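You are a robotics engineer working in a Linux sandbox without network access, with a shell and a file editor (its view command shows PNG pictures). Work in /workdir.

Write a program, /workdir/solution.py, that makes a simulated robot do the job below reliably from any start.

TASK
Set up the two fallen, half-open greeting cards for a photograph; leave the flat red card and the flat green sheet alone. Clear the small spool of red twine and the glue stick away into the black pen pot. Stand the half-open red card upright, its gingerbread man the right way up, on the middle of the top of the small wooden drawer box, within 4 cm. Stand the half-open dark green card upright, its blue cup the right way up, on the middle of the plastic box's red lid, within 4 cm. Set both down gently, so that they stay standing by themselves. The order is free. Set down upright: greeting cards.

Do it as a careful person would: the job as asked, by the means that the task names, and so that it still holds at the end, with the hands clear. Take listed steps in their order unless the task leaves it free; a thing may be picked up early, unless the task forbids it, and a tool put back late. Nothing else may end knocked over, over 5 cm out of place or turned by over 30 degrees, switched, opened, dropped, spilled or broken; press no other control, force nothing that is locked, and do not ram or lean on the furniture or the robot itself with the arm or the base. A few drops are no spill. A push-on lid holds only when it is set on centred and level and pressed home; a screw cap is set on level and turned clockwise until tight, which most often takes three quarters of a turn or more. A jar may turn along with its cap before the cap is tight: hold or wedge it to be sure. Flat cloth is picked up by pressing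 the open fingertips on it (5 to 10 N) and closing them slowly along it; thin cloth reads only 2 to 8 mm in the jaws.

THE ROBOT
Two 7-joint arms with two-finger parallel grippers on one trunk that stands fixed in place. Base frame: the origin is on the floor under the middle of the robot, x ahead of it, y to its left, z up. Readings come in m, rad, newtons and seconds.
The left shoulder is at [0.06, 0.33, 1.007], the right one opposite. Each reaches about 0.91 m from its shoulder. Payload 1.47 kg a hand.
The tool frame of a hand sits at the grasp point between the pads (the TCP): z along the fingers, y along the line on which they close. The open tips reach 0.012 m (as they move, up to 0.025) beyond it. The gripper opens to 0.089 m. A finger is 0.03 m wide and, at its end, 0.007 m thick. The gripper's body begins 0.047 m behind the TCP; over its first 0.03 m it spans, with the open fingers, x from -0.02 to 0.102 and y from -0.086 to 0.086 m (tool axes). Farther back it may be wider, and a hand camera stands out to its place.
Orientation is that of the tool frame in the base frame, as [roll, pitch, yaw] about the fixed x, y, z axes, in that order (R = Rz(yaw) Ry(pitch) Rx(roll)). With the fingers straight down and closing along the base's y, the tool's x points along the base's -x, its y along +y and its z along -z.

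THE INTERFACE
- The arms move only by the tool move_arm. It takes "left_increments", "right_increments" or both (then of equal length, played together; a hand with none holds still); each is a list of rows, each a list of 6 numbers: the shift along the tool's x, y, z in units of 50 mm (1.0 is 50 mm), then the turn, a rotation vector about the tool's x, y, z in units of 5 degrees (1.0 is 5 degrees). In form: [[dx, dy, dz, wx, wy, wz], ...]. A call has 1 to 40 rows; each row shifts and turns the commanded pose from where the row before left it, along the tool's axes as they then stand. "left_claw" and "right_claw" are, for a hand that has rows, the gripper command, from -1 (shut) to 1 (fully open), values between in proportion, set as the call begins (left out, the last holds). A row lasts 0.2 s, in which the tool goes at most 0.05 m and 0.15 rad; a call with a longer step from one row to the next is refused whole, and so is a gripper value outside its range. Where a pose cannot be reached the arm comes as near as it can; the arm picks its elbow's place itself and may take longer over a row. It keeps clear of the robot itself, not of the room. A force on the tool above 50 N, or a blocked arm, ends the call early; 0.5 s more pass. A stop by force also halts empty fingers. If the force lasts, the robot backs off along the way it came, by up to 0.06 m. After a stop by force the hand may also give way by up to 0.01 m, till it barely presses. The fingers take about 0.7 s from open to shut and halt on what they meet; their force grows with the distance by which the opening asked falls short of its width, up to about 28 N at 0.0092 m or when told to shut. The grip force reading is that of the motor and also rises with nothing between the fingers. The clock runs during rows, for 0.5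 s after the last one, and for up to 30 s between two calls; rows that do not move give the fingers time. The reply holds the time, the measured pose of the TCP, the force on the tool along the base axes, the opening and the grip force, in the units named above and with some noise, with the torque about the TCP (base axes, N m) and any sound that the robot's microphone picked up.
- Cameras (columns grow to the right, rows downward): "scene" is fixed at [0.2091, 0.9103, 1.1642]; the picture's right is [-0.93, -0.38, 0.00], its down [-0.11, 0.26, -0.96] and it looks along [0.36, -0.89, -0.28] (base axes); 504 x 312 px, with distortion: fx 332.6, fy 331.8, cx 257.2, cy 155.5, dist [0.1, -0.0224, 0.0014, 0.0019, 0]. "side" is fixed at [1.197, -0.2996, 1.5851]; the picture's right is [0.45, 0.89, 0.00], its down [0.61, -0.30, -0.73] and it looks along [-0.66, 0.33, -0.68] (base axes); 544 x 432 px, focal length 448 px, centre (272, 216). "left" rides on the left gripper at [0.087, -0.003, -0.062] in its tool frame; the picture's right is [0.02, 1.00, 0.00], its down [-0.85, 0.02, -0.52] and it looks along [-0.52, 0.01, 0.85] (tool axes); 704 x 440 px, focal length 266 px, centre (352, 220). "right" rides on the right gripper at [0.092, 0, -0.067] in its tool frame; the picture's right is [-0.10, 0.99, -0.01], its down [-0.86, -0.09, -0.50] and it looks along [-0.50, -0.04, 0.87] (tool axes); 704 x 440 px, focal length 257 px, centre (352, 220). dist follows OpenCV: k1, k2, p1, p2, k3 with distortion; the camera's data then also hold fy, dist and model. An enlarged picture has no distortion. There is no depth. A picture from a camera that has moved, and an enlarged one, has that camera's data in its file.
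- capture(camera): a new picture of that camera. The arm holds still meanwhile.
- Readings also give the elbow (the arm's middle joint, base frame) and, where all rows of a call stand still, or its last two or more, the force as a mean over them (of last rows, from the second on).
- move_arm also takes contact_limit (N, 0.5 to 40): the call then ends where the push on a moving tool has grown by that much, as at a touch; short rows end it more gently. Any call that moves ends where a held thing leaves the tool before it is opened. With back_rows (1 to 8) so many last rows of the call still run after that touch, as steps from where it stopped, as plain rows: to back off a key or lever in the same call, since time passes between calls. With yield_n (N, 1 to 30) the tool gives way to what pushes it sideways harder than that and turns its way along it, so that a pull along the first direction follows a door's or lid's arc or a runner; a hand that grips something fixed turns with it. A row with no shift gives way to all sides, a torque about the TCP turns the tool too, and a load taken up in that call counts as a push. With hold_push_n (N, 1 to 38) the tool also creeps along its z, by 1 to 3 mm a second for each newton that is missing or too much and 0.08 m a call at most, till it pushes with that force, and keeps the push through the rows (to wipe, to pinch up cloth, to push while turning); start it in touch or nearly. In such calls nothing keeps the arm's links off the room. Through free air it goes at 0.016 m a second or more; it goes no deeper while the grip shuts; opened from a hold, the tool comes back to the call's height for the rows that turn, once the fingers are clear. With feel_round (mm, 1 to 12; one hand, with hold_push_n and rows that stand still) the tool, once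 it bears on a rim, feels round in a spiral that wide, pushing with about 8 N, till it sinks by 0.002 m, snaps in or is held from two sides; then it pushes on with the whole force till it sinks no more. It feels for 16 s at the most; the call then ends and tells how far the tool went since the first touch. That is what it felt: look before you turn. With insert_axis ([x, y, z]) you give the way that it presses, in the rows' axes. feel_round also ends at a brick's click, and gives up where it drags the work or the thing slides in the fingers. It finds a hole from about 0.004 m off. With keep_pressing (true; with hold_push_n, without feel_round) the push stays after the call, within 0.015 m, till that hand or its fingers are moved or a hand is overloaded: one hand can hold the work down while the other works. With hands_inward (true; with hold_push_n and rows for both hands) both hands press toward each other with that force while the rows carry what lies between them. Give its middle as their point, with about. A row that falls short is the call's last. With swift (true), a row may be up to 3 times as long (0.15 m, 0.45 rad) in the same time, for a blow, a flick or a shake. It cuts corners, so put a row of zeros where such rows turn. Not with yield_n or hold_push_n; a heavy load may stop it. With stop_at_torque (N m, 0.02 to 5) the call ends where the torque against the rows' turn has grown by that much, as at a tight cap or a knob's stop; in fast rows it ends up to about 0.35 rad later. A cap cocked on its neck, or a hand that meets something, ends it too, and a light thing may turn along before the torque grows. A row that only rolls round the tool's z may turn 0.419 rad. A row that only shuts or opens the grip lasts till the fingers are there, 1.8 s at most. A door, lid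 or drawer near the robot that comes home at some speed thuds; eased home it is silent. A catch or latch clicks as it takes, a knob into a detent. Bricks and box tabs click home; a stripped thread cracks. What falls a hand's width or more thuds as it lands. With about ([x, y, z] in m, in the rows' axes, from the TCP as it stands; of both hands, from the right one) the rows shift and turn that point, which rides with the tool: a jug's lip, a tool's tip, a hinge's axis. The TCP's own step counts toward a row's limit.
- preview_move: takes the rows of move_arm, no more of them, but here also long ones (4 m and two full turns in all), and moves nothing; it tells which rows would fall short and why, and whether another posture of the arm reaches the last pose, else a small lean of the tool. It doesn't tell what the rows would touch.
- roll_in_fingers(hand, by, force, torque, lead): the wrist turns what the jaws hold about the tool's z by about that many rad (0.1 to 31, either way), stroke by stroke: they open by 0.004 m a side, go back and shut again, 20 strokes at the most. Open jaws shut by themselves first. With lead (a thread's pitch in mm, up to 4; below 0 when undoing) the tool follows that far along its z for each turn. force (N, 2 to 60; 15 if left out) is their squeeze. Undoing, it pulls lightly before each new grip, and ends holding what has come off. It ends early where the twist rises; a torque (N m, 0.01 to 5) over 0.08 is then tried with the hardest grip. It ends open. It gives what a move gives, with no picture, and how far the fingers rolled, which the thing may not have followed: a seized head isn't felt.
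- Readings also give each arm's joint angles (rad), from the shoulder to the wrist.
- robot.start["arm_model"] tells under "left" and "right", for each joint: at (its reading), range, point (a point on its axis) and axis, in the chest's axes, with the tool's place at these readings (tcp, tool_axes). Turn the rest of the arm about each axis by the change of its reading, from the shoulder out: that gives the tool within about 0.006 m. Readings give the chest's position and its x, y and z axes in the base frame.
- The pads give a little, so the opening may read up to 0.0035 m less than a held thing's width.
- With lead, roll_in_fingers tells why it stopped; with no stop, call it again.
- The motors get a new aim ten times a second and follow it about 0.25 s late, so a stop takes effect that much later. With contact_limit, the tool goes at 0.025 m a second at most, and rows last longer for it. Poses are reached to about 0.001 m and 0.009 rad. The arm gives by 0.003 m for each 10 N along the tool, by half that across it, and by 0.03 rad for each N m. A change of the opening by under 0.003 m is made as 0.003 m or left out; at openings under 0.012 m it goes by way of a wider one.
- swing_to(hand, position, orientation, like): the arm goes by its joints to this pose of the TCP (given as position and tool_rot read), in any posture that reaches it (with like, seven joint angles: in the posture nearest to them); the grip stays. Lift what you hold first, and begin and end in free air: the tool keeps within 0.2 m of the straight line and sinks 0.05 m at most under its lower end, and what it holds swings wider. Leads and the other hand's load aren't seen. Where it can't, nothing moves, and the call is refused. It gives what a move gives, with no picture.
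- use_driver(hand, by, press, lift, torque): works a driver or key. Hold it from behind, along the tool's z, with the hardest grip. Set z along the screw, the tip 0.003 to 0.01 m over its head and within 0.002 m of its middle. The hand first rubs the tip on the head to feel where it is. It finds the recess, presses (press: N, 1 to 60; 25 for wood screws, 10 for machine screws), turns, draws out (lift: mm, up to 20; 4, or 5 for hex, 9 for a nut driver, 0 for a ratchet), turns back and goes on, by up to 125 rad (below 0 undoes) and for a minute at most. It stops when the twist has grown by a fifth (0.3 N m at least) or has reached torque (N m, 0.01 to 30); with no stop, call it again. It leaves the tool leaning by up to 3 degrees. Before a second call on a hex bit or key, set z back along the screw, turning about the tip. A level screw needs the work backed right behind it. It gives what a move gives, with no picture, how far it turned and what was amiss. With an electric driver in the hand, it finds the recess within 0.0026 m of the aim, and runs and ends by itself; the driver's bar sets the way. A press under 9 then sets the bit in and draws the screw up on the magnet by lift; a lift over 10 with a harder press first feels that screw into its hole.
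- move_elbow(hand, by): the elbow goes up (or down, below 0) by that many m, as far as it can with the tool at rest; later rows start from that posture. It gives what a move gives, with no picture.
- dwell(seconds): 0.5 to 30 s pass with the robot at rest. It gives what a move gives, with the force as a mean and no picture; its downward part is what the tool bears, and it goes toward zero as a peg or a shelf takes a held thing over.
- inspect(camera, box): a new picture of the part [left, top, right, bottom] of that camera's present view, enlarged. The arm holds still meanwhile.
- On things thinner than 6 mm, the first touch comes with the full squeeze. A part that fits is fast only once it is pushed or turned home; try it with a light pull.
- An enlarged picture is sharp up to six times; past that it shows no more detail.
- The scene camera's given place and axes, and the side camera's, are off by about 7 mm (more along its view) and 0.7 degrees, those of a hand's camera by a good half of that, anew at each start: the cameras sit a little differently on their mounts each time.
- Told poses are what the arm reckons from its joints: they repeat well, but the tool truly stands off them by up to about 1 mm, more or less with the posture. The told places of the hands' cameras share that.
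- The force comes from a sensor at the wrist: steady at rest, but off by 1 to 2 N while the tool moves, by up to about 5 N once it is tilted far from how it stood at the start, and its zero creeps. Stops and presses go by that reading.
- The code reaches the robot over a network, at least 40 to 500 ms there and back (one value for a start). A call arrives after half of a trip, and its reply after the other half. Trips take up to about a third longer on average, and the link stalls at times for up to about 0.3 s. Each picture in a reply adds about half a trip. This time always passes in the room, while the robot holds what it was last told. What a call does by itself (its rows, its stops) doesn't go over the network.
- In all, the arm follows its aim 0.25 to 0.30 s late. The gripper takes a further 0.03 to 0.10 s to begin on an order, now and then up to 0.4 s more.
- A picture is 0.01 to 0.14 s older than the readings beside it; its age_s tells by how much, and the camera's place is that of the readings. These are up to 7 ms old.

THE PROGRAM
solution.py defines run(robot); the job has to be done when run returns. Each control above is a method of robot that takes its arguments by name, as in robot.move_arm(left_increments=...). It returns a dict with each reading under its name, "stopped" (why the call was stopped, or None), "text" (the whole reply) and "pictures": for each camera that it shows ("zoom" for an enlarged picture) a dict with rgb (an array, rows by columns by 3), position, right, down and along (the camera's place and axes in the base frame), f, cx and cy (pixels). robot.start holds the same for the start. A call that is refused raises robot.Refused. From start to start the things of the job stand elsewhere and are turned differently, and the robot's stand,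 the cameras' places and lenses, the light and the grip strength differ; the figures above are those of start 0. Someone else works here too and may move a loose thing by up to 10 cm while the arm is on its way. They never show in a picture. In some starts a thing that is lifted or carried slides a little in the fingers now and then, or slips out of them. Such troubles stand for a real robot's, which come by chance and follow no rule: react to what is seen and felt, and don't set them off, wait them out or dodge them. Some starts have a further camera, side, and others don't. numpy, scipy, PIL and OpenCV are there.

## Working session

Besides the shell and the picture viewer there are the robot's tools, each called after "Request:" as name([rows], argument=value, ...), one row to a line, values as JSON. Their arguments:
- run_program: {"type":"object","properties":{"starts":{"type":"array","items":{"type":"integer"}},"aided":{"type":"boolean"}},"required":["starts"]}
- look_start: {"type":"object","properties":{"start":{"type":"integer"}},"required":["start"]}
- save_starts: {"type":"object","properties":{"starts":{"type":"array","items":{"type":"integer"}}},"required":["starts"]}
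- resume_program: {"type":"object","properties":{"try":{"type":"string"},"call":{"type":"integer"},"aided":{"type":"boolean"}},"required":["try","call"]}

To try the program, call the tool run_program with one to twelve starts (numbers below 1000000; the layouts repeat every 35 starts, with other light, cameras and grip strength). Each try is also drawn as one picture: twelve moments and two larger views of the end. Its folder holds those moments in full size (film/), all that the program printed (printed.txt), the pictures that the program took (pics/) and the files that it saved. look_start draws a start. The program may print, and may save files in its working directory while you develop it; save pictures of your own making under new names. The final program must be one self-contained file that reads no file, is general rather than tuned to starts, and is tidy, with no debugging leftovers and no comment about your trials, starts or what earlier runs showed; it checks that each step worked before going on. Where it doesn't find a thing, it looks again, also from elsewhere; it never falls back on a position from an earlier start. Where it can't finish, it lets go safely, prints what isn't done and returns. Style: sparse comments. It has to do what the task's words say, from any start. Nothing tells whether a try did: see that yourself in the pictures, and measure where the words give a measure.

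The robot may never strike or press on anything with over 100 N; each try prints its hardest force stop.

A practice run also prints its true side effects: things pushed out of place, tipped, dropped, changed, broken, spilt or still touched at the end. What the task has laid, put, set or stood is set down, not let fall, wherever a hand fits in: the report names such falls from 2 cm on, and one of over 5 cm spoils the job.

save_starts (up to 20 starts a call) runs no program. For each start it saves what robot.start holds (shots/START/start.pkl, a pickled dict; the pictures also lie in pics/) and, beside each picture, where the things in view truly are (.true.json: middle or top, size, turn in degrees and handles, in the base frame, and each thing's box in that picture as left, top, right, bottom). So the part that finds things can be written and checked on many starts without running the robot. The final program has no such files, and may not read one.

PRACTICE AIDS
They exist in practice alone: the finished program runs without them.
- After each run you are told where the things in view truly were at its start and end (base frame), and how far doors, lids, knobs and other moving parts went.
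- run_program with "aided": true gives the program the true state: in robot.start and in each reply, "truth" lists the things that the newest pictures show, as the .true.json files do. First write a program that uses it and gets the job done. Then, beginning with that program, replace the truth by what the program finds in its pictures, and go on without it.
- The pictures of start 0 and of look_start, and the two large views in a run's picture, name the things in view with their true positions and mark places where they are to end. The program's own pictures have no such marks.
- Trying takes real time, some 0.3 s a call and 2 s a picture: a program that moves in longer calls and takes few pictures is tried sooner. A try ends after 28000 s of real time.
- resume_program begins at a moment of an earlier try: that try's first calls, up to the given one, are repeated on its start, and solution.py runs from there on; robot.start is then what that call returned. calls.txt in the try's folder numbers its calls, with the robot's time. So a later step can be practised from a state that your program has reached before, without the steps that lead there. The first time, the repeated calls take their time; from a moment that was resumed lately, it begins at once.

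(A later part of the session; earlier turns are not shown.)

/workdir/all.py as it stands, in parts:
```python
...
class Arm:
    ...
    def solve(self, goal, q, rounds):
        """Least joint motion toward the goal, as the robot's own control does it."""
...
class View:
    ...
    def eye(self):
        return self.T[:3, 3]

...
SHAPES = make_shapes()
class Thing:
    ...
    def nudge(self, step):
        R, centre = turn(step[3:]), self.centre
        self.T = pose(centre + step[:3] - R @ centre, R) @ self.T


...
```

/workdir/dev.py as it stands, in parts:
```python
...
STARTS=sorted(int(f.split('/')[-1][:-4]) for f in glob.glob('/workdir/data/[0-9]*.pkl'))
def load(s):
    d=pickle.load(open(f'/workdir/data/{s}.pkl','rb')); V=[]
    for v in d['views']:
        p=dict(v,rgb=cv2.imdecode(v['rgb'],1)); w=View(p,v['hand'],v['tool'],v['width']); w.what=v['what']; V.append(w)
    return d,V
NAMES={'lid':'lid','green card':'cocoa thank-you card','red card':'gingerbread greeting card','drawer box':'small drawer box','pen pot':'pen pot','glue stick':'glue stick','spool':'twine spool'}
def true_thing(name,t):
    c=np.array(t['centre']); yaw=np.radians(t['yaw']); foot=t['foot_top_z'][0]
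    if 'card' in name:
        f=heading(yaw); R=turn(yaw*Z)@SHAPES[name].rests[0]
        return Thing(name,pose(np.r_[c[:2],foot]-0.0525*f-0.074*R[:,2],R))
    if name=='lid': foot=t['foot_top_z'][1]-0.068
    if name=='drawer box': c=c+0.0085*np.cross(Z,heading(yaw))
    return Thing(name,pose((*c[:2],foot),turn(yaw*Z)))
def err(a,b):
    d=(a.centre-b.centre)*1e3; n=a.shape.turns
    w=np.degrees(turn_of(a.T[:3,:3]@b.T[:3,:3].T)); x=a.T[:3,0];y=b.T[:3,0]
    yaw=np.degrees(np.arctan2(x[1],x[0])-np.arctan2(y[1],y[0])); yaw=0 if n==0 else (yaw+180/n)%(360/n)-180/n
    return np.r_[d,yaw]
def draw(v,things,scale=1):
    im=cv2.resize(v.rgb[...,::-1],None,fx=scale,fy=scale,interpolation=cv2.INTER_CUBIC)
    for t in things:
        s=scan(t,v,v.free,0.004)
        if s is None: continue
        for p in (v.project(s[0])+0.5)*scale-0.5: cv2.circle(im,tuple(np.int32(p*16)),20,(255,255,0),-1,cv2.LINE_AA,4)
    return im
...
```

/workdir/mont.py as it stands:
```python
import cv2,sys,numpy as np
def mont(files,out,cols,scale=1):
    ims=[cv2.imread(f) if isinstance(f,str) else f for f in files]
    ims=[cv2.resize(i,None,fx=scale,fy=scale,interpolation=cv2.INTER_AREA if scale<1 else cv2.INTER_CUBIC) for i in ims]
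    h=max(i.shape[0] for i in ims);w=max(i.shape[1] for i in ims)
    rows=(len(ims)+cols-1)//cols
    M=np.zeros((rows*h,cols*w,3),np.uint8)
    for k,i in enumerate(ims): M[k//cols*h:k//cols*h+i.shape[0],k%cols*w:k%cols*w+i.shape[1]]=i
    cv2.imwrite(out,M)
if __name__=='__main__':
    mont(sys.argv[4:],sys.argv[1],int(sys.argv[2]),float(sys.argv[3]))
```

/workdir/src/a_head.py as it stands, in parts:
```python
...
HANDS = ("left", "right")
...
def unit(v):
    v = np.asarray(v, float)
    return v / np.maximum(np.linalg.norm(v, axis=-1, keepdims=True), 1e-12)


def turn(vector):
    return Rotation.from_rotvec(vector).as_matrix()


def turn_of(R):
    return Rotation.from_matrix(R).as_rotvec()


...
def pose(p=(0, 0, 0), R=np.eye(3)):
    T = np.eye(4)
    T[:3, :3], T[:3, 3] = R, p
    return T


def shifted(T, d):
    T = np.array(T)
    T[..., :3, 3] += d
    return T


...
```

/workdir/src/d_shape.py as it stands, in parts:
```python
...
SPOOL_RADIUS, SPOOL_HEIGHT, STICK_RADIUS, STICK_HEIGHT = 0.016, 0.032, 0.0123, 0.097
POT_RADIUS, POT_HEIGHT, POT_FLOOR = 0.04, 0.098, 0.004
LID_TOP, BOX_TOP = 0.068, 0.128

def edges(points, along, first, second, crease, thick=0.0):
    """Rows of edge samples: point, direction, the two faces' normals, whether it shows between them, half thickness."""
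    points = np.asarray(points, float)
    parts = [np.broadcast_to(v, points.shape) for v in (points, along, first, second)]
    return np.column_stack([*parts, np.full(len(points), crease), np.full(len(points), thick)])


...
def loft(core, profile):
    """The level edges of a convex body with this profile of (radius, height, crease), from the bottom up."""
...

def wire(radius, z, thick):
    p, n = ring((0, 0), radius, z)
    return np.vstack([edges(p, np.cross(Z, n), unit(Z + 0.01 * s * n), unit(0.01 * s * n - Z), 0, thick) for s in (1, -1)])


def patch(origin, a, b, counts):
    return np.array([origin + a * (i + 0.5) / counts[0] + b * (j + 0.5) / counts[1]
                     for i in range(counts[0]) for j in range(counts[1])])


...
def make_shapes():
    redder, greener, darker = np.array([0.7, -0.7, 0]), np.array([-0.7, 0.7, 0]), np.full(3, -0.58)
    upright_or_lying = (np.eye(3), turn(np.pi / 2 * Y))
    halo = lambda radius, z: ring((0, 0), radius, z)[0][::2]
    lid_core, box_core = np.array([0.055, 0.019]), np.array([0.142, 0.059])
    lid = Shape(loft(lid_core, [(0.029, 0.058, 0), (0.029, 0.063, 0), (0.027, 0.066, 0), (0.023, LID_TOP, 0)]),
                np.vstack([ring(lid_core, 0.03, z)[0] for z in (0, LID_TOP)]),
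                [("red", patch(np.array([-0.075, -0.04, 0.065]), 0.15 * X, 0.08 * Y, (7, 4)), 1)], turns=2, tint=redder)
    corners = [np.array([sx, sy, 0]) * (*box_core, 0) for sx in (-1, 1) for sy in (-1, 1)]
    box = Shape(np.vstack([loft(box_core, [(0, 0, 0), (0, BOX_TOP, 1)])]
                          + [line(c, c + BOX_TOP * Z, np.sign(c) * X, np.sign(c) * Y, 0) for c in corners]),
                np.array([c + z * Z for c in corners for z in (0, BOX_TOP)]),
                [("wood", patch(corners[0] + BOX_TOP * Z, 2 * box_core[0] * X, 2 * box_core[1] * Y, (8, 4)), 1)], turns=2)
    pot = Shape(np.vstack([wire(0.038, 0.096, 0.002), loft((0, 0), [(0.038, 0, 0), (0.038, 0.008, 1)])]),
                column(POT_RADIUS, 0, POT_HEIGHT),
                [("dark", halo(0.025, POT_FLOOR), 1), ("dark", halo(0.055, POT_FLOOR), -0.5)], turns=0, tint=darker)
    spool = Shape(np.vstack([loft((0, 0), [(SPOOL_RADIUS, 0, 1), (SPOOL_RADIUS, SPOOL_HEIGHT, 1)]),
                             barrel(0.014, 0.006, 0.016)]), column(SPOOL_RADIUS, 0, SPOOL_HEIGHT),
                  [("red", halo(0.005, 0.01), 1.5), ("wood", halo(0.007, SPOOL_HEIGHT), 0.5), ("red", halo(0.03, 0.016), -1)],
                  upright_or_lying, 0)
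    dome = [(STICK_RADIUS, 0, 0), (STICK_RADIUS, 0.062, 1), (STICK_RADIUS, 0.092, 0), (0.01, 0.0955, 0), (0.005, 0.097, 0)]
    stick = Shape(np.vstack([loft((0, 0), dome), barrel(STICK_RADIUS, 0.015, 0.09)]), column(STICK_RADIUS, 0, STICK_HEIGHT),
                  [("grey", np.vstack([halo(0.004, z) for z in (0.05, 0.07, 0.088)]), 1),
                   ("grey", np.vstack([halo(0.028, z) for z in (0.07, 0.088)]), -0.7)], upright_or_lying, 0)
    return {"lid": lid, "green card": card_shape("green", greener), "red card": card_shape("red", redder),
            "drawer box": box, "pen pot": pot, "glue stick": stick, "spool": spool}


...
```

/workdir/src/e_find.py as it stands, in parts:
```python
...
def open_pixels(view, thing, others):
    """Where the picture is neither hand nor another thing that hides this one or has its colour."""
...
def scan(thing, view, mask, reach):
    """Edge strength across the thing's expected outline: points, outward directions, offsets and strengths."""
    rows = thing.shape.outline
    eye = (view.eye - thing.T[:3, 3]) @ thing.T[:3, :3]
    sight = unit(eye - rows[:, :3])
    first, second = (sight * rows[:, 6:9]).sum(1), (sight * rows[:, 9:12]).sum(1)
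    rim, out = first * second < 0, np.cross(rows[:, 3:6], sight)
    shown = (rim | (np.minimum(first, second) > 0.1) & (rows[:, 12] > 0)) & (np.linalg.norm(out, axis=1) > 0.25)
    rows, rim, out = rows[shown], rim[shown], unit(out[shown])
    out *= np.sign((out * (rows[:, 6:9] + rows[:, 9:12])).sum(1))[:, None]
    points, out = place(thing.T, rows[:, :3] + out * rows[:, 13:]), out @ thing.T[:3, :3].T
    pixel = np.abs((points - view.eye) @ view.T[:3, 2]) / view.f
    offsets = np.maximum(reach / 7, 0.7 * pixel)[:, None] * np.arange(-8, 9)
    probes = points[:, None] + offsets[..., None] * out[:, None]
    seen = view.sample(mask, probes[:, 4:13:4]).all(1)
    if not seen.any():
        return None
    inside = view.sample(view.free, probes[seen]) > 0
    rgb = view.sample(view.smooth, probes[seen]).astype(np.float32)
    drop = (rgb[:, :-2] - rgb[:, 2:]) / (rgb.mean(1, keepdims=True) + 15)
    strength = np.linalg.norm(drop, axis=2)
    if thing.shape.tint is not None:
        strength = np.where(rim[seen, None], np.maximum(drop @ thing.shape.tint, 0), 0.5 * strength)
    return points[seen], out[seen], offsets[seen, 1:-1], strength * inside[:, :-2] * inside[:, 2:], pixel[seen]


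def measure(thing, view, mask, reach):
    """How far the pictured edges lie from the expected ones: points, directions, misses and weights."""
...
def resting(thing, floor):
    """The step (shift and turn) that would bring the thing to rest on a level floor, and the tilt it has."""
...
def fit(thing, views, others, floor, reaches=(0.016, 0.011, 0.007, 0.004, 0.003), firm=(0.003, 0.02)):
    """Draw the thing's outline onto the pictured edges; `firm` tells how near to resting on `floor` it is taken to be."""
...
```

```bash
cd /workdir; cat >> src/e_find.py <<'E'


def calibrate(things, views, offsets, reaches=(0.014, 0.01, 0.007, 0.005, 0.004, 0.003, 0.003)):
    """Fit the things and the small offset of each hand's camera on its bracket together."""
    size = 6 * (len(things) + len(HANDS))
    for reach in reaches:
        blocks, prior, aim = [], np.zeros((size // 6, 6)), np.zeros((size // 6, 6))
        for k, thing in enumerate(things):
            aim[k, 3:] = resting(thing, 0)[3:]
            prior[k] = [0.03 ** -2] * 3 + [(0.1 if "card" in thing.name else 0.002) ** -2] * 2 + [0.3 ** -2]
            others = [other for other in things if other is not thing]
            for view in views:
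                points, out, miss, weight = measure(thing, view, open_pixels(view, thing, others), reach)
                J, R = np.zeros((len(points), size // 6, 6)), view.T[:3, :3]
                J[:, k] = np.hstack([out, np.cross(points - thing.centre, out)])
                J[:, len(things) + HANDS.index(view.hand)] = -np.hstack([out @ R, np.cross(points - view.eye, out) @ R])
                blocks.append((J.reshape(-1, size), miss, weight / (3 + 1e-6 * weight.sum() / 2)))
        for k, hand in enumerate(HANDS, len(things)):
            prior[k], aim[k] = np.repeat([0.004, 0.007], 3) ** -2, -np.r_[offsets[hand][:3, 3], turn_of(offsets[hand][:3, :3])]
        J, miss, weight = map(np.concatenate, zip(*blocks))
        step = np.zeros(size)
        for _ in range(4):
            w = weight / (1 + ((miss - J @ step) / (0.25 * reach)) ** 2)
            step = np.linalg.solve((J.T * w) @ J + np.diag(prior.ravel()), (J.T * w) @ miss + (prior * aim).ravel())
        steps = step.reshape(-1, 6)
        for thing, part in zip(things, steps):
            thing.nudge(part)
        for hand, part in zip(HANDS, steps[len(things):]):
            offsets[hand] = offsets[hand] @ pose(part[:3], turn(part[3:]))
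        for view in views:
            view.T = view.told @ offsets[view.hand]
E
sed -i 's/    if name==.drawer box.: c=c+0.0085.*//' dev.py
cat > t9.py <<'E'
from dev import *
ims={}
for s in STARTS:
    d,V=load(s); S=[v for v in V if not v.what]; t0=time.time()
    TT=[true_thing(n,d['truth'][NAMES[n]]) for n in SHAPES]; K=[Thing(t.name,t.T) for t in TT]
    off={h:np.eye(4) for h in HANDS}
    use=[k for k in K if k.name not in('spool','drawer box')]
    calibrate(use,S if 's' in sys.argv else V,off)
    for v in V: v.T=v.told@off[v.hand]
    z=TT[0].T[2,3]
    for k in K:
        if k not in use: fit(k,V,[o for o in K if o is not k],z,firm=(0.01,0.002))
    print('%2d'%s,' '.join(k.name[:3]+''.join('%5.1f'%x for x in err(k,t)[:3]) for k,t in zip(K,TT)))
    for v in V:
        if v.what and s in(0,4,9,12): ims.setdefault(v.what,[]).append(draw(v,K))
out=[]
for k in ('twine spool','glue stick','pen pot','lid','small drawer box'):
    L=ims[k]; out+=[L[i] for i in np.linspace(0,len(L)-1,3).astype(int)]
mont(out,'v/a.png',3,0.9)
E
python3 t9.py s; python3 t9.py
```

```text
 0 lid -0.8 -0.0  5.0 gre  0.2  0.4  2.4 red -0.2  0.6  2.5 dra -1.9 -0.1  2.5 pen -1.3  0.5  2.6 glu -1.5  1.7  3.1 spo -0.0  0.5  1.8
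 1 lid -0.2 -0.3  0.9 gre  0.6 -0.9 -1.9 red  4.0  1.2 15.9 dra  3.4  0.7 -1.3 pen  0.6  0.4 -3.1 glu  0.2 -0.0  0.4 spo -0.4  0.9 -1.1
 4 lid  0.0  0.3  1.0 gre -0.0 -0.3 -1.2 red  0.4  0.1 -1.4 dra  4.8 -0.6 -1.7 pen  1.5 -0.8 -4.9 glu  0.2 -0.8 -1.1 spo  0.6 -0.7 -1.9
 5 lid  1.2 -1.3 -0.5 gre  1.0 -1.2 -1.7 red  2.1 -1.4 -2.7 dra  3.2  1.7 -1.1 pen -0.9 -5.7  2.6 glu  1.0 -0.5 -4.8 spo  2.9 -1.1 -3.5
 7 lid -0.7 -0.1  5.5 gre -0.0 -0.2  1.3 red  0.3  0.2  1.4 dra -2.4 -0.3  1.4 pen -0.3  0.4  1.6 glu -0.0  0.1  2.7 spo -0.2  0.0  1.3
 9 lid  0.8  0.5  2.2 gre  1.0  0.6  0.4 red  1.3 -0.0 -0.9 dra  2.8  0.1 -1.0 pen  0.9  0.4 -2.0 glu  0.7  0.0 -0.1 spo  1.2  0.4 -1.3
12 lid  1.7 -0.0  3.3 gre  2.3 -0.4  0.7 red  3.0  0.0  0.2 dra -3.8 -0.2 -0.1 pen  0.7  0.3  0.0 glu  1.7 -0.6  1.3 spo  2.3  0.9 -0.2
15 lid -0.1 -0.1  2.8 gre -0.0 -0.4 -0.1 red  0.7  0.4 -0.0 dra  2.6 -0.3 -1.2 pen -0.9 -0.3 -2.7 glu  0.5 -0.3  0.7 spo  0.5 -0.1 -1.1
18 lid  0.5  0.5  1.5 gre  0.3  0.1 -1.2 red  0.4 -0.3 -0.6 dra  1.4  0.0 -0.8 pen -0.1 -0.9 -2.5 glu -0.0 -0.3 -0.9 spo  0.0 -0.3 -1.5
21 lid  0.2  0.0  3.6 gre  0.6 -0.7  1.5 red  0.3 -0.4  0.8 dra  1.9 -0.3  0.8 pen -0.5  0.2  0.7 glu  0.4  0.1  2.3 spo  0.3 -0.1  0.6
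24 lid  1.0  0.7  0.8 gre  1.0  0.3 -2.6 red  1.3  0.3 -1.7 dra  1.3  0.5 -1.5 pen -1.1  0.0 -1.4 glu  0.5 -0.1  0.0 spo  0.4  1.1 -1.4
30 lid  1.4  0.4  1.4 gre  1.1 -0.4 -2.1 red  1.1  0.1 -1.0 dra  0.3  2.1 -0.0 pen  1.3  0.9 -2.1 glu  0.2  0.1 -0.3 spo  1.7  1.3 -0.3
33 lid -0.7 -0.3  4.8 gre -0.5 -0.5  2.0 red -0.8 -0.3  2.0 dra  1.1 -0.7  1.8 pen -0.4  0.9  0.1 glu -0.8 -0.0  3.1 spo -1.0  0.6  1.9
34 lid -0.1 -0.1  0.4 gre  0.2  0.8 -3.0 red  1.1 -0.4 -2.9 dra  4.2  0.6 -2.6 pen  0.3 -0.6 -3.5 glu  0.7 -1.2 -2.8 spo  0.5 -0.8 -2.7
 0 lid -0.3  0.1  4.5 gre  0.4  0.6  2.0 red  0.2  0.4  1.5 dra -2.1 -0.2  1.4 pen -1.6 -0.4  2.1 glu -1.0  1.3  3.5 spo  0.2  0.4  1.0
 1 lid  0.0 -0.1  2.2 gre  0.8 -1.0 -1.4 red  3.9  0.9 16.6 dra  1.6 -0.1 -1.4 pen  0.5  0.4 -3.1 glu  0.5 -0.1  0.5 spo -0.3  0.6 -0.9
 4 lid  0.3  0.3  1.7 gre  0.3 -0.5 -1.9 red  0.6 -0.0 -1.0 dra  3.8 -0.9 -1.8 pen  1.5 -1.1 -4.5 glu  0.5 -0.8 -0.1 spo  0.8 -0.8 -1.9
 5 lid  1.3 -1.4  1.6 gre  1.1 -1.2 -0.3 red  1.6 -1.4 -1.6 dra  3.5  1.6 -0.0 pen -1.3 -4.5  3.5 glu  0.8 -0.7 -3.0 spo  2.3 -0.6 -2.4
 7 lid -0.4  0.1  5.2 gre  0.3  0.1  0.8 red  0.4  0.1  1.0 dra -1.8 -0.0  1.1 pen -1.5 -1.0  1.7 glu  0.2 -0.1  2.2 spo -0.2  0.2  0.8
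 9 lid  0.6  0.5  3.0 gre  0.8  0.5  0.7 red  1.1 -0.0 -0.4 dra  2.5  0.0 -0.7 pen -0.9  1.1 -0.9 glu  0.4  0.1  0.9 spo  1.1  0.0 -0.6
12 lid  1.8 -0.2  4.0 gre  2.4 -0.2  0.6 red  3.0  0.1  0.2 dra -3.8 -0.2  0.0 pen  0.9 -0.6 -0.1 glu  1.5 -0.7  1.0 spo  2.4  0.8 -0.2
15 lid -0.1  0.2  3.8 gre -0.5 -0.4  0.7 red  0.4  0.5  0.8 dra  2.3  0.0 -0.5 pen -1.4 -0.4 -1.9 glu  0.1 -0.1  1.5 spo  0.3  0.1 -0.4
18 lid  0.5  0.4  2.2 gre  0.3  0.2 -1.3 red  0.5 -0.4 -0.7 dra  1.5 -0.2 -1.0 pen -0.5 -1.3 -2.1 glu  0.3 -0.3 -0.6 spo  0.2 -0.5 -1.6
21 lid  0.5  0.3  3.9 gre  0.7 -0.6  1.5 red  0.4 -0.3  0.7 dra  2.1 -0.3  0.7 pen -0.3  0.2  0.4 glu  0.3  0.3  1.9 spo  0.4 -0.1  0.5
24 lid  1.3  0.7  2.0 gre  1.1  0.1 -2.0 red  1.0  0.3 -0.7 dra  0.7  0.5 -0.9 pen -1.2 -0.0 -0.4 glu  0.5  0.2  0.6 spo  0.3  1.0 -0.7
30 lid  1.4  0.9  2.9 gre  0.9 -0.6 -2.4 red  1.2  0.1 -0.8 dra  0.6  1.6 -0.1 pen  0.3  1.3 -1.6 glu  0.4 -0.1  0.9 spo  1.8  1.2 -0.5
33 lid -0.2 -0.0  4.8 gre -0.1 -0.2  1.7 red -0.5 -0.3  1.6 dra  2.5 -0.7  0.9 pen -0.5 -0.4 -1.0 glu -0.3  0.0  1.9 spo -0.8  0.5  1.1
34 lid  0.1  0.1  1.8 gre  0.0  0.8 -2.1 red  1.1 -0.3 -1.8 dra  3.9  0.6 -2.3 pen -0.4 -0.4 -2.8 glu  0.6 -0.8 -0.6 spo  0.5 -0.8 -2.1
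```

View /workdir/v/a.png

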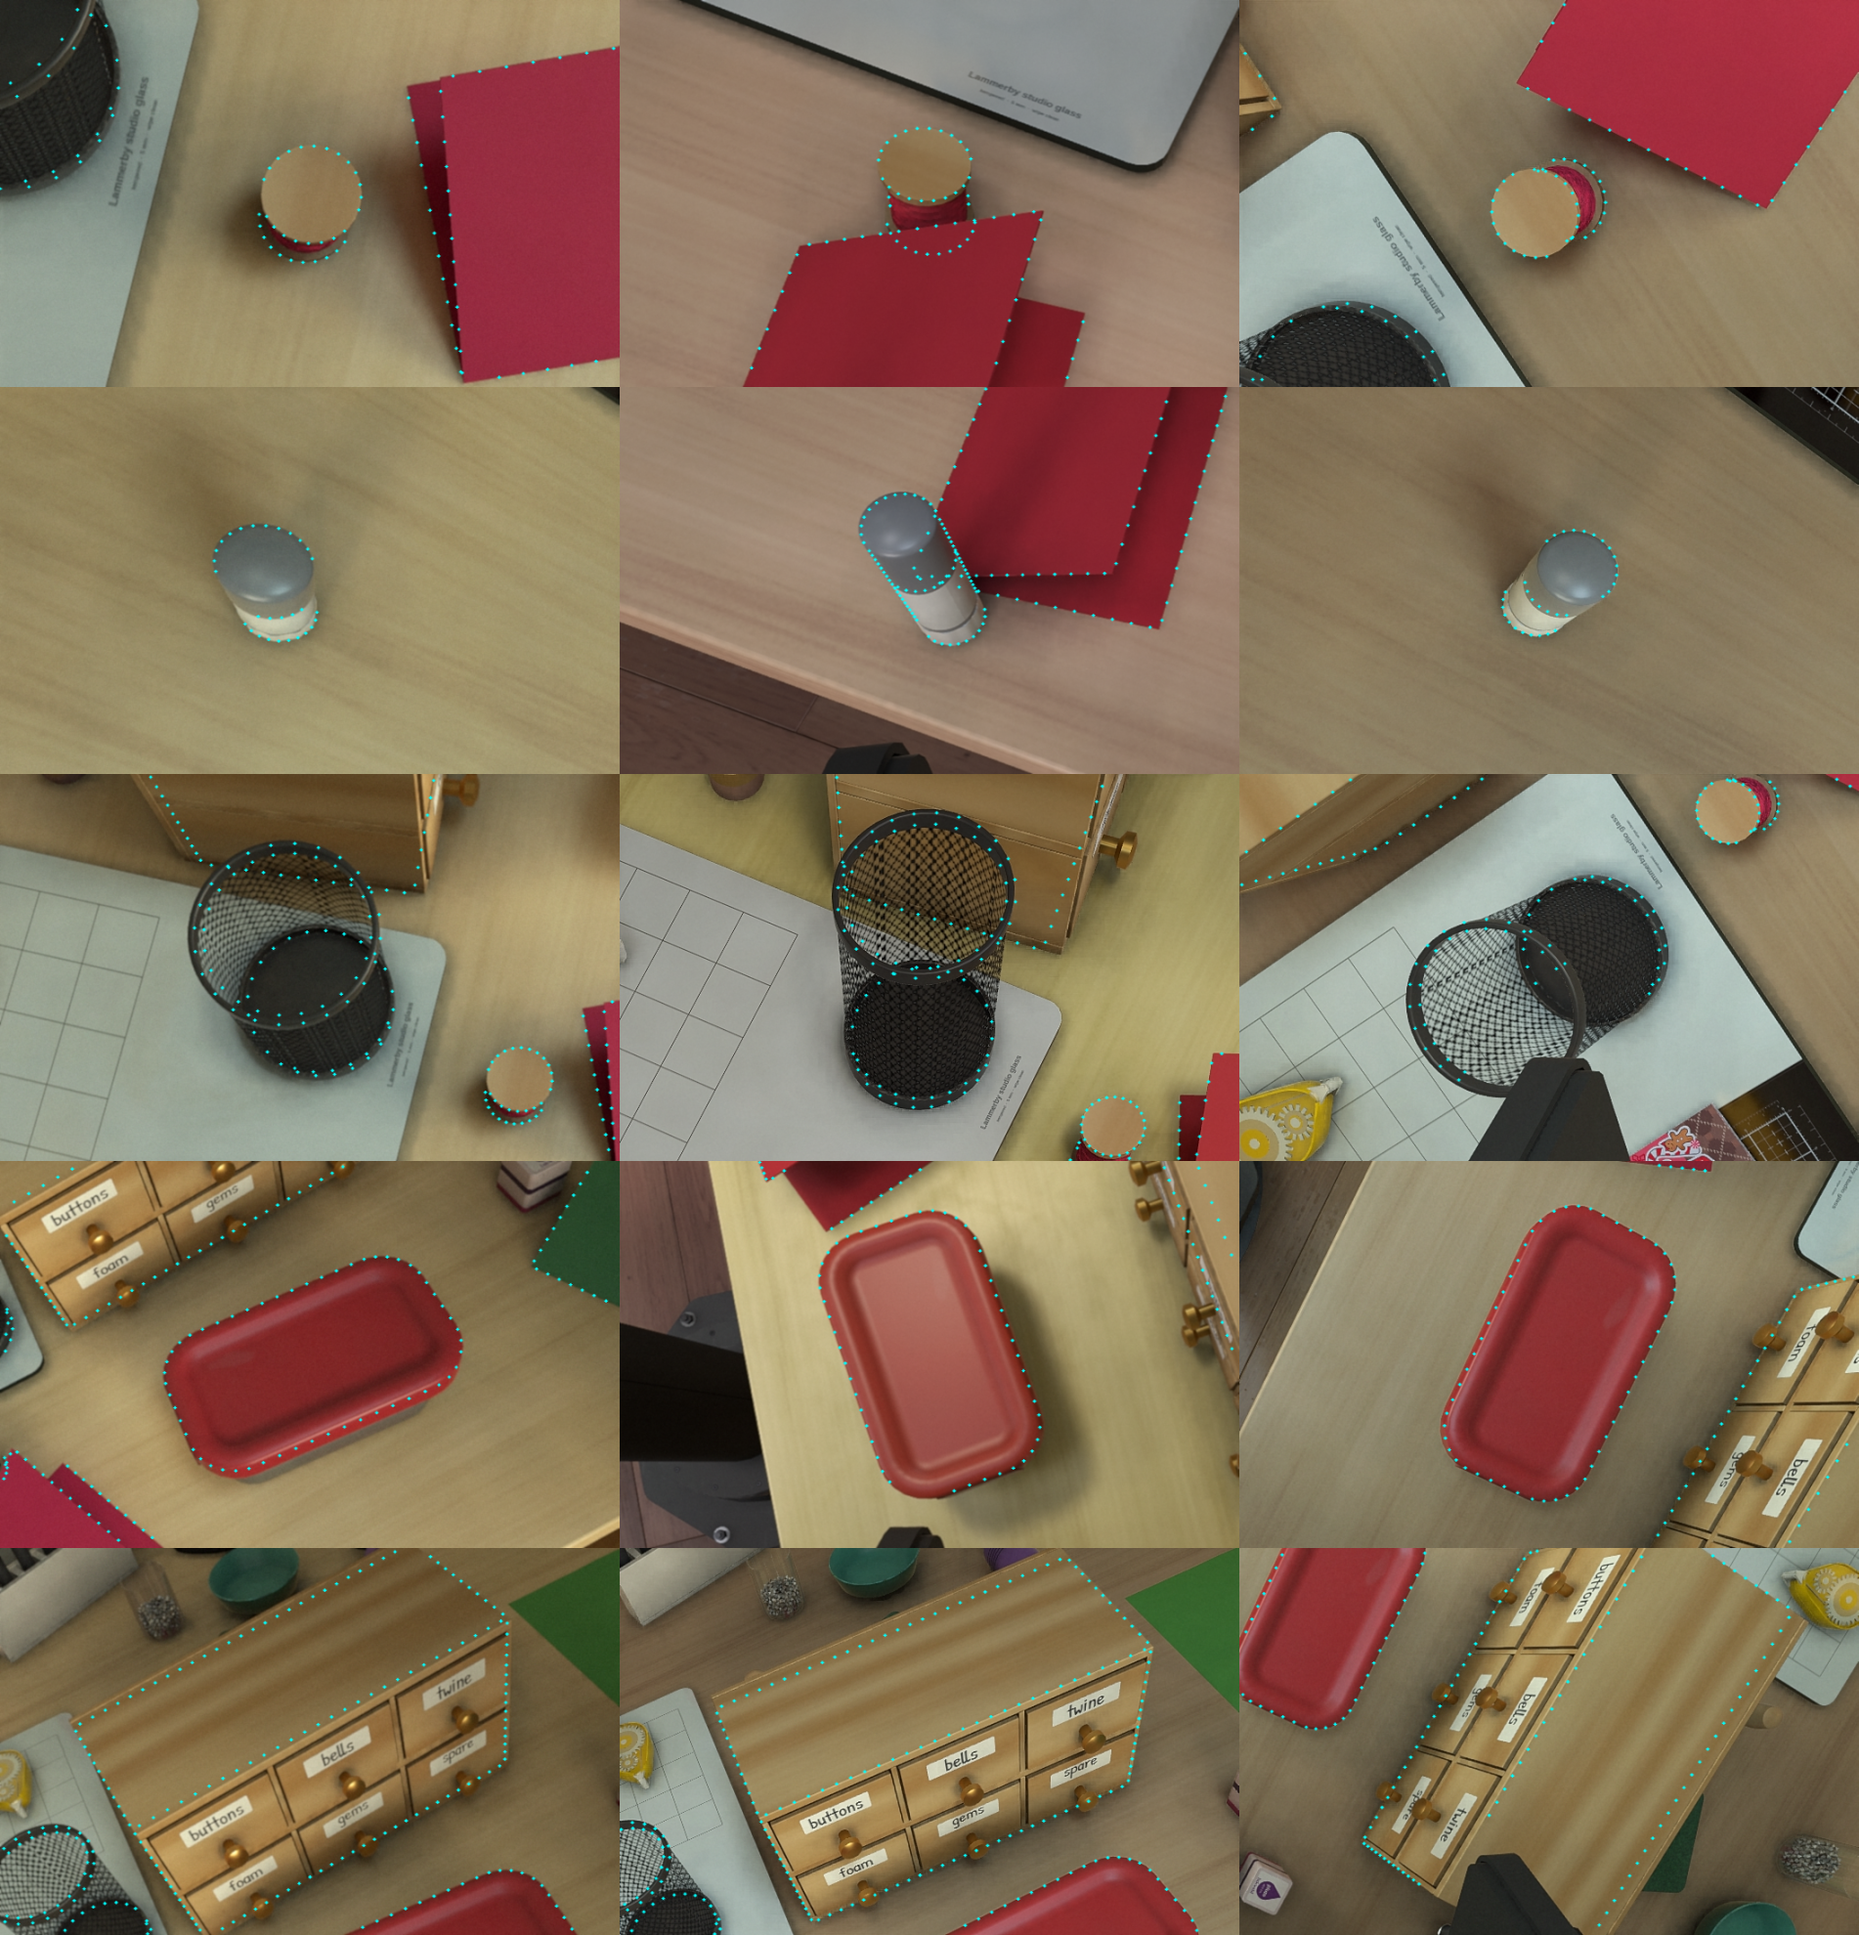

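```bash
cd /workdir; sed -i 's/np.array(\[0.142, 0.059\])/np.array([0.142, 0.0675])/' src/d_shape.py; cat > t10.py <<'E'
from dev import *
R={}
for s in STARTS:
    d,V=load(s)
    TT=[true_thing(n,d['truth'][NAMES[n]]) for n in SHAPES]; K=[Thing(t.name,t.T) for t in TT]
    off={h:np.eye(4) for h in HANDS}
    use=[k for k in K if k.name in('green card','red card','glue stick','spool','lid')]
    calibrate(use,V,off)
    shift=np.mean([k.centre-t.centre for k,t in zip(K,TT) if k.name in('green card','glue stick','spool')],0)
    for k,t in zip(K,TT):
        if 'card' not in k.name:
            k.T=shifted(t.T,shift)
        for v in V:
            if not v.what: continue
            p,o,m,w=measure(k,v,open_pixels(v,k,[x for x in K if x is not k]),0.004)
            if not len(p): continue
            p=(p-k.T[:3,3])@k.T[:3,:3]; o=o@k.T[:3,:3]
            rows=k.shape.outline; dist=np.linalg.norm(p[:,None]-(rows[None,:,:3]+o[:,None]*rows[None,:,13:]),axis=2)-1e-5*(o@(rows[:,6:9]+rows[:,9:12]).T); r=rows[dist.argmin(1)]
            n=unit((r[:,6:9]+r[:,9:12])*(1,1,0)+1e-12)
            for pi,oi,mi,wi,ri,ni in zip(p,o,m,w,r,n):
                if wi<1e5*0.3: continue
                if 'card' in k.name: key=('card','end' if abs(ri[5])<0.5 else 'spine' if ri[0]<0.01 else 'free'); R.setdefault(key,[]).append((1,0,mi)); continue
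                vert=abs(ri[5])>0.5
                key=(k.name,'side' if vert else round(ri[2],4),'' if k.shape.turns==0 else 'x' if abs(ni[0])>0.99 else 'y' if abs(ni[1])>0.99 else 'c','in' if ni@ri[:3]<0 else '', 'up' if oi[2]>0 or vert else 'dn')
                R.setdefault(key,[]).append((oi@ni,oi[2],mi))
for k in sorted(R,key=str):
    A=np.array(R[k]); 
    if len(A)<60: continue
    x=least_squares(lambda x:np.r_[(A[:,:2]@x-A[:,2]*1e3),0.3*x],[0,0],loss='cauchy',f_scale=0.6).x
    print(k,len(A),'med %.1f'%(np.median(A[:,2])*1e3),'dr,dz',np.round(x,1),'mad %.1f'%np.median(np.abs(A[:,:2]@x-A[:,2]*1e3)))
E
python3 t10.py
```

```text
('card', 'end') 3315 med 0.0 dr,dz [0. 0.] mad 0.2
('card', 'free') 3192 med -0.0 dr,dz [0. 0.] mad 0.2
('card', 'spine') 1782 med 0.1 dr,dz [0.1 0. ] mad 0.2
('drawer box', 'side', 'c', '', 'up') 1232 med -0.5 dr,dz [-0.5  0. ] mad 0.5
('drawer box', np.float64(0.0), 'x', '', 'dn') 571 med -0.1 dr,dz [-0.4 -0.6] mad 0.4
('drawer box', np.float64(0.0), 'y', '', 'dn') 1856 med -0.2 dr,dz [-0.2 -0. ] mad 0.7
('drawer box', np.float64(0.128), 'x', '', 'dn') 116 med -0.2 dr,dz [-0.9 -2.4] mad 0.3
('drawer box', np.float64(0.128), 'x', '', 'up') 552 med -0.4 dr,dz [-0.2 -0.4] mad 0.4
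('drawer box', np.float64(0.128), 'y', '', 'dn') 577 med 0.5 dr,dz [ 0.4 -0.2] mad 0.5
('drawer box', np.float64(0.128), 'y', '', 'up') 843 med -0.5 dr,dz [-0.7 -0.2] mad 0.5
('glue stick', 'side', '', '', 'up') 1634 med -0.0 dr,dz [-0.  0.] mad 0.3
('glue stick', np.float64(0.0), '', '', 'dn') 611 med -0.3 dr,dz [-0.1  0.7] mad 0.3
('glue stick', np.float64(0.062), '', '', 'dn') 489 med 0.7 dr,dz [-0.3 -3.1] mad 0.2
('glue stick', np.float64(0.092), '', '', 'up') 560 med 0.6 dr,dz [0.1 2.3] mad 0.2
('glue stick', np.float64(0.0955), '', '', 'up') 63 med 1.3 dr,dz [1.5 0.2] mad 0.2
('lid', np.float64(0.058), 'c', '', 'dn') 381 med 1.1 dr,dz [ 0.2 -6.8] mad 0.5
('lid', np.float64(0.058), 'x', '', 'dn') 349 med -0.8 dr,dz [1.5 5.8] mad 0.4
('lid', np.float64(0.058), 'y', '', 'dn') 686 med 2.1 dr,dz [ 0.5 -7. ] mad 0.3
('lid', np.float64(0.063), 'c', '', 'up') 457 med 1.1 dr,dz [0.5 2.4] mad 0.3
('lid', np.float64(0.063), 'x', '', 'up') 351 med 1.2 dr,dz [0.8 1.8] mad 0.4
('lid', np.float64(0.063), 'y', '', 'up') 791 med 1.5 dr,dz [0.7 2.2] mad 0.2
('lid', np.float64(0.066), 'c', '', 'up') 112 med 1.7 dr,dz [ 2.8 -0.8] mad 0.3
('lid', np.float64(0.066), 'x', '', 'up') 74 med 1.7 dr,dz [ 2.6 -0.4] mad 0.3
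('lid', np.float64(0.066), 'y', '', 'up') 67 med 1.6 dr,dz [-2.4  6.4] mad 0.3
('pen pot', np.float64(0.0), '', '', 'dn') 665 med 1.3 dr,dz [ 0.9 -1.3] mad 0.7
('pen pot', np.float64(0.008), '', '', 'dn') 547 med 0.1 dr,dz [0.7 1.4] mad 0.4
('pen pot', np.float64(0.008), '', '', 'up') 587 med 1.2 dr,dz [0.7 1.6] mad 0.6
('pen pot', np.float64(0.096), '', '', 'dn') 462 med 0.3 dr,dz [1.2 3.6] mad 0.8
('pen pot', np.float64(0.096), '', '', 'up') 445 med 0.8 dr,dz [0.8 0.4] mad 0.5
('pen pot', np.float64(0.096), '', 'in', 'dn') 439 med 0.7 dr,dz [-1.2 -3.5] mad 0.6
('pen pot', np.float64(0.096), '', 'in', 'up') 451 med -0.7 dr,dz [-1.2  0.4] mad 0.7
('spool', 'side', '', '', 'up') 358 med -0.2 dr,dz [-0.2  0. ] mad 0.5
('spool', np.float64(0.0), '', '', 'dn') 991 med 0.0 dr,dz [-0.1 -0.5] mad 0.4
('spool', np.float64(0.032), '', '', 'dn') 911 med 0.3 dr,dz [ 0.2 -0.5] mad 0.4
('spool', np.float64(0.032), '', '', 'up') 1279 med -0.2 dr,dz [-0.1 -0.3] mad 0.4
```

```bash
cd /workdir; python3 - <<'E'
s=open('src/d_shape.py').read()
a=s.index('def wire'); b=s.index('def patch')
s=s[:a]+'''def band(inner, outer, low, high):
    inside = loft((0, 0), [(inner, low, 0), (inner, high, 0)])
    inside[:, [6, 7, 9, 10]] *= -1
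    return np.vstack([inside, loft((0, 0), [(outer, low, 0), (outer, high, 0)])])


'''+s[b:]
s=s.replace("crease, thick=0.0):","crease):").replace(", whether it shows between them, half thickness.",", and whether it shows between them.").replace(", np.full(len(points), thick)])","])")
s=s.replace("wire(0.038, 0.096, 0.002), loft((0, 0), [(0.038, 0, 0), (0.038, 0.008, 1)])","band(0.0375, POT_RADIUS, 0.092, POT_HEIGHT), loft((0, 0), [(0.039, 0, 0), (0.039, 0.0085, 0)])")
s=s.replace("[(0.029, 0.058, 0), (0.029, 0.063, 0), (0.027, 0.066, 0), (0.023, LID_TOP, 0)]","[(0.0296, 0.051, 0), (0.0296, 0.065, 0), (0.028, 0.0675, 0)]")
s=s.replace("np.array([0.142, 0.0675])","np.array([0.1417, 0.0672])")
s=s.replace("(STICK_RADIUS, 0.062, 1), (STICK_RADIUS, 0.092, 0), (0.01, 0.0955, 0), (0.005, 0.097, 0)","(STICK_RADIUS, 0.059, 1), (STICK_RADIUS, 0.0943, 0), (0.011, 0.0963, 0)")
open('src/d_shape.py','w').write(s)
s=open('src/e_find.py').read()
s=s.replace("rows[:, :3] + out * rows[:, 13:]","rows[:, :3]")
open('src/e_find.py','w').write(s)
E
sed -i 's/+o\[:,None\]\*rows\[None,:,13:\]//' t10.py; python3 t10.py | grep -E "pen|lid|glue"; sed -i "s/use=\[k for k in K if k.name not in.*/use=[k for k in K if k.name not in('spool',)]/" t9.py; python3 t9.py s
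```

```text
('glue stick', 'side', '', '', 'up') 1633 med -0.0 dr,dz [-0.  0.] mad 0.3
('glue stick', np.float64(0.0), '', '', 'dn') 612 med -0.3 dr,dz [-0.1  0.9] mad 0.3
('glue stick', np.float64(0.059), '', '', 'dn') 490 med -0.2 dr,dz [-0.2 -0. ] mad 0.2
('glue stick', np.float64(0.0943), '', '', 'up') 552 med 0.1 dr,dz [0.1 0.2] mad 0.2
('glue stick', np.float64(0.0963), '', '', 'up') 68 med 0.1 dr,dz [ 0.6 -0.6] mad 0.1
('lid', np.float64(0.051), 'c', '', 'dn') 450 med -0.1 dr,dz [-0.3 -0.6] mad 0.3
('lid', np.float64(0.051), 'x', '', 'dn') 315 med 0.2 dr,dz [ 0.2 -0.5] mad 0.8
('lid', np.float64(0.051), 'y', '', 'dn') 705 med 0.0 dr,dz [-0.1 -0.2] mad 0.3
('lid', np.float64(0.065), 'c', '', 'up') 441 med 0.1 dr,dz [-0.1  0.5] mad 0.3
('lid', np.float64(0.065), 'x', '', 'up') 342 med 0.1 dr,dz [ 0.2 -0.3] mad 0.4
('lid', np.float64(0.065), 'y', '', 'up') 750 med 0.2 dr,dz [0.2 0.1] mad 0.3
('lid', np.float64(0.0675), 'c', '', 'up') 131 med 0.0 dr,dz [ 1.2 -1.4] mad 0.3
('lid', np.float64(0.0675), 'x', '', 'up') 82 med 0.1 dr,dz [ 1.7 -1.9] mad 0.3
('lid', np.float64(0.0675), 'y', '', 'up') 107 med 0.3 dr,dz [-0.   0.5] mad 0.3
('pen pot', np.float64(0.0), '', '', 'dn') 666 med 0.7 dr,dz [1.  0.4] mad 0.4
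('pen pot', np.float64(0.0085), '', '', 'up') 570 med 0.6 dr,dz [-0.1  1.5] mad 0.6
('pen pot', np.float64(0.092), '', '', 'dn') 468 med 0.6 dr,dz [ 0.4 -0.8] mad 0.7
('pen pot', np.float64(0.092), '', 'in', 'dn') 449 med 0.1 dr,dz [-0.5 -1. ] mad 0.5
('pen pot', np.float64(0.098), '', '', 'up') 449 med 0.5 dr,dz [ 0.6 -0.2] mad 0.4
('pen pot', np.float64(0.098), '', 'in', 'up') 460 med -0.4 dr,dz [-0.5  0.1] mad 0.6
 0 lid -0.6 -0.1  1.7 gre  0.4  0.5  2.0 red  0.0  0.5  2.1 dra  0.2  0.0  2.4 pen -0.1  0.4  2.4 glu -1.2  1.7  3.1 spo  0.1  0.4  1.5
 1 lid -0.1 -0.3 -1.5 gre  0.7 -0.8 -2.2 red  3.9  1.0 15.8 dra  0.3 -0.0 -2.2 pen  1.0  0.3 -3.0 glu  0.1 -0.1 -0.1 spo -0.4  0.5 -1.3
 4 lid -0.3  0.2 -0.6 gre -0.3 -0.5 -0.5 red  0.1  0.3 -0.8 dra -0.2 -0.7 -2.4 pen  1.0  0.1 -3.1 glu -0.3 -0.4  0.2 spo  0.4 -0.5 -1.4
 5 lid  1.2 -1.0 -2.6 gre  1.1 -1.3 -1.6 red  2.0 -1.2 -2.3 dra  0.4 -1.7 -2.4 pen  2.2 -3.0 -1.7 glu  1.1 -0.5 -5.0 spo  2.8 -0.8 -3.2
 7 lid -0.4  0.0  2.3 gre  0.1 -0.1  1.1 red  0.4  0.2  1.1 dra  0.2 -0.1  1.1 pen  0.6 -0.1  1.4 glu  0.2  0.0  1.9 spo -0.1  0.3  0.8
 9 lid  0.7  0.5  0.0 gre  1.0  0.4  0.9 red  1.1 -0.1 -0.5 dra -0.1  0.1 -1.0 pen  1.1  0.7 -1.5 glu  0.4  0.2 -0.4 spo  1.1  0.2 -0.6
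12 lid  1.5 -0.1  0.7 gre  2.2 -0.5  0.9 red  2.8  0.0  0.5 dra  1.5 -0.3  1.3 pen  1.4  0.3  0.6 glu  1.5 -0.4  1.3 spo  2.2  0.7  0.2
15 lid -0.2 -0.0  0.4 gre -0.1 -0.4  0.1 red  0.5  0.4  0.3 dra -0.5 -0.6 -1.4 pen -0.2  0.4 -1.8 glu  0.3 -0.2  0.2 spo  0.3 -0.1 -0.7
18 lid  0.5  0.5 -1.0 gre  0.3  0.1 -1.1 red  0.4 -0.3 -0.5 dra  0.0 -0.2 -1.4 pen  0.2 -0.5 -1.5 glu  0.1 -0.2 -0.8 spo  0.0 -0.4 -1.1
21 lid  0.4 -0.2  0.8 gre  0.8 -0.7  1.2 red  0.5 -0.4  0.7 dra  0.3 -0.5  0.7 pen  0.9 -0.1  0.1 glu  0.6  0.0  1.8 spo  0.4 -0.2  0.4
24 lid  0.6 -0.2 -0.8 gre  0.8  0.3 -1.8 red  1.1  0.1 -0.8 dra -0.5  0.4 -1.1 pen -0.2 -0.2 -0.1 glu  0.4 -0.1  0.4 spo  0.2  0.7 -0.4
30 lid  0.7  0.4 -0.9 gre  0.8 -0.3 -1.1 red  0.9  0.1 -0.6 dra  1.1  0.1 -2.2 pen  1.5  0.1 -1.6 glu  0.1 -0.1  0.9 spo  1.7  1.1 -0.3
33 lid -0.3 -0.4  1.4 gre -0.2 -0.4  1.6 red -0.5 -0.3  1.5 dra -0.0 -0.4  0.9 pen -0.2  0.5  0.4 glu -0.4  0.0  1.8 spo -0.7  0.5  1.2
34 lid -0.3 -0.1 -1.4 gre -0.1  0.5 -2.1 red  0.8 -0.3 -2.2 dra -1.4 -0.2 -3.1 pen  0.5 -0.6 -2.4 glu  0.4 -0.9 -1.7 spo  0.3 -0.8 -1.9
```

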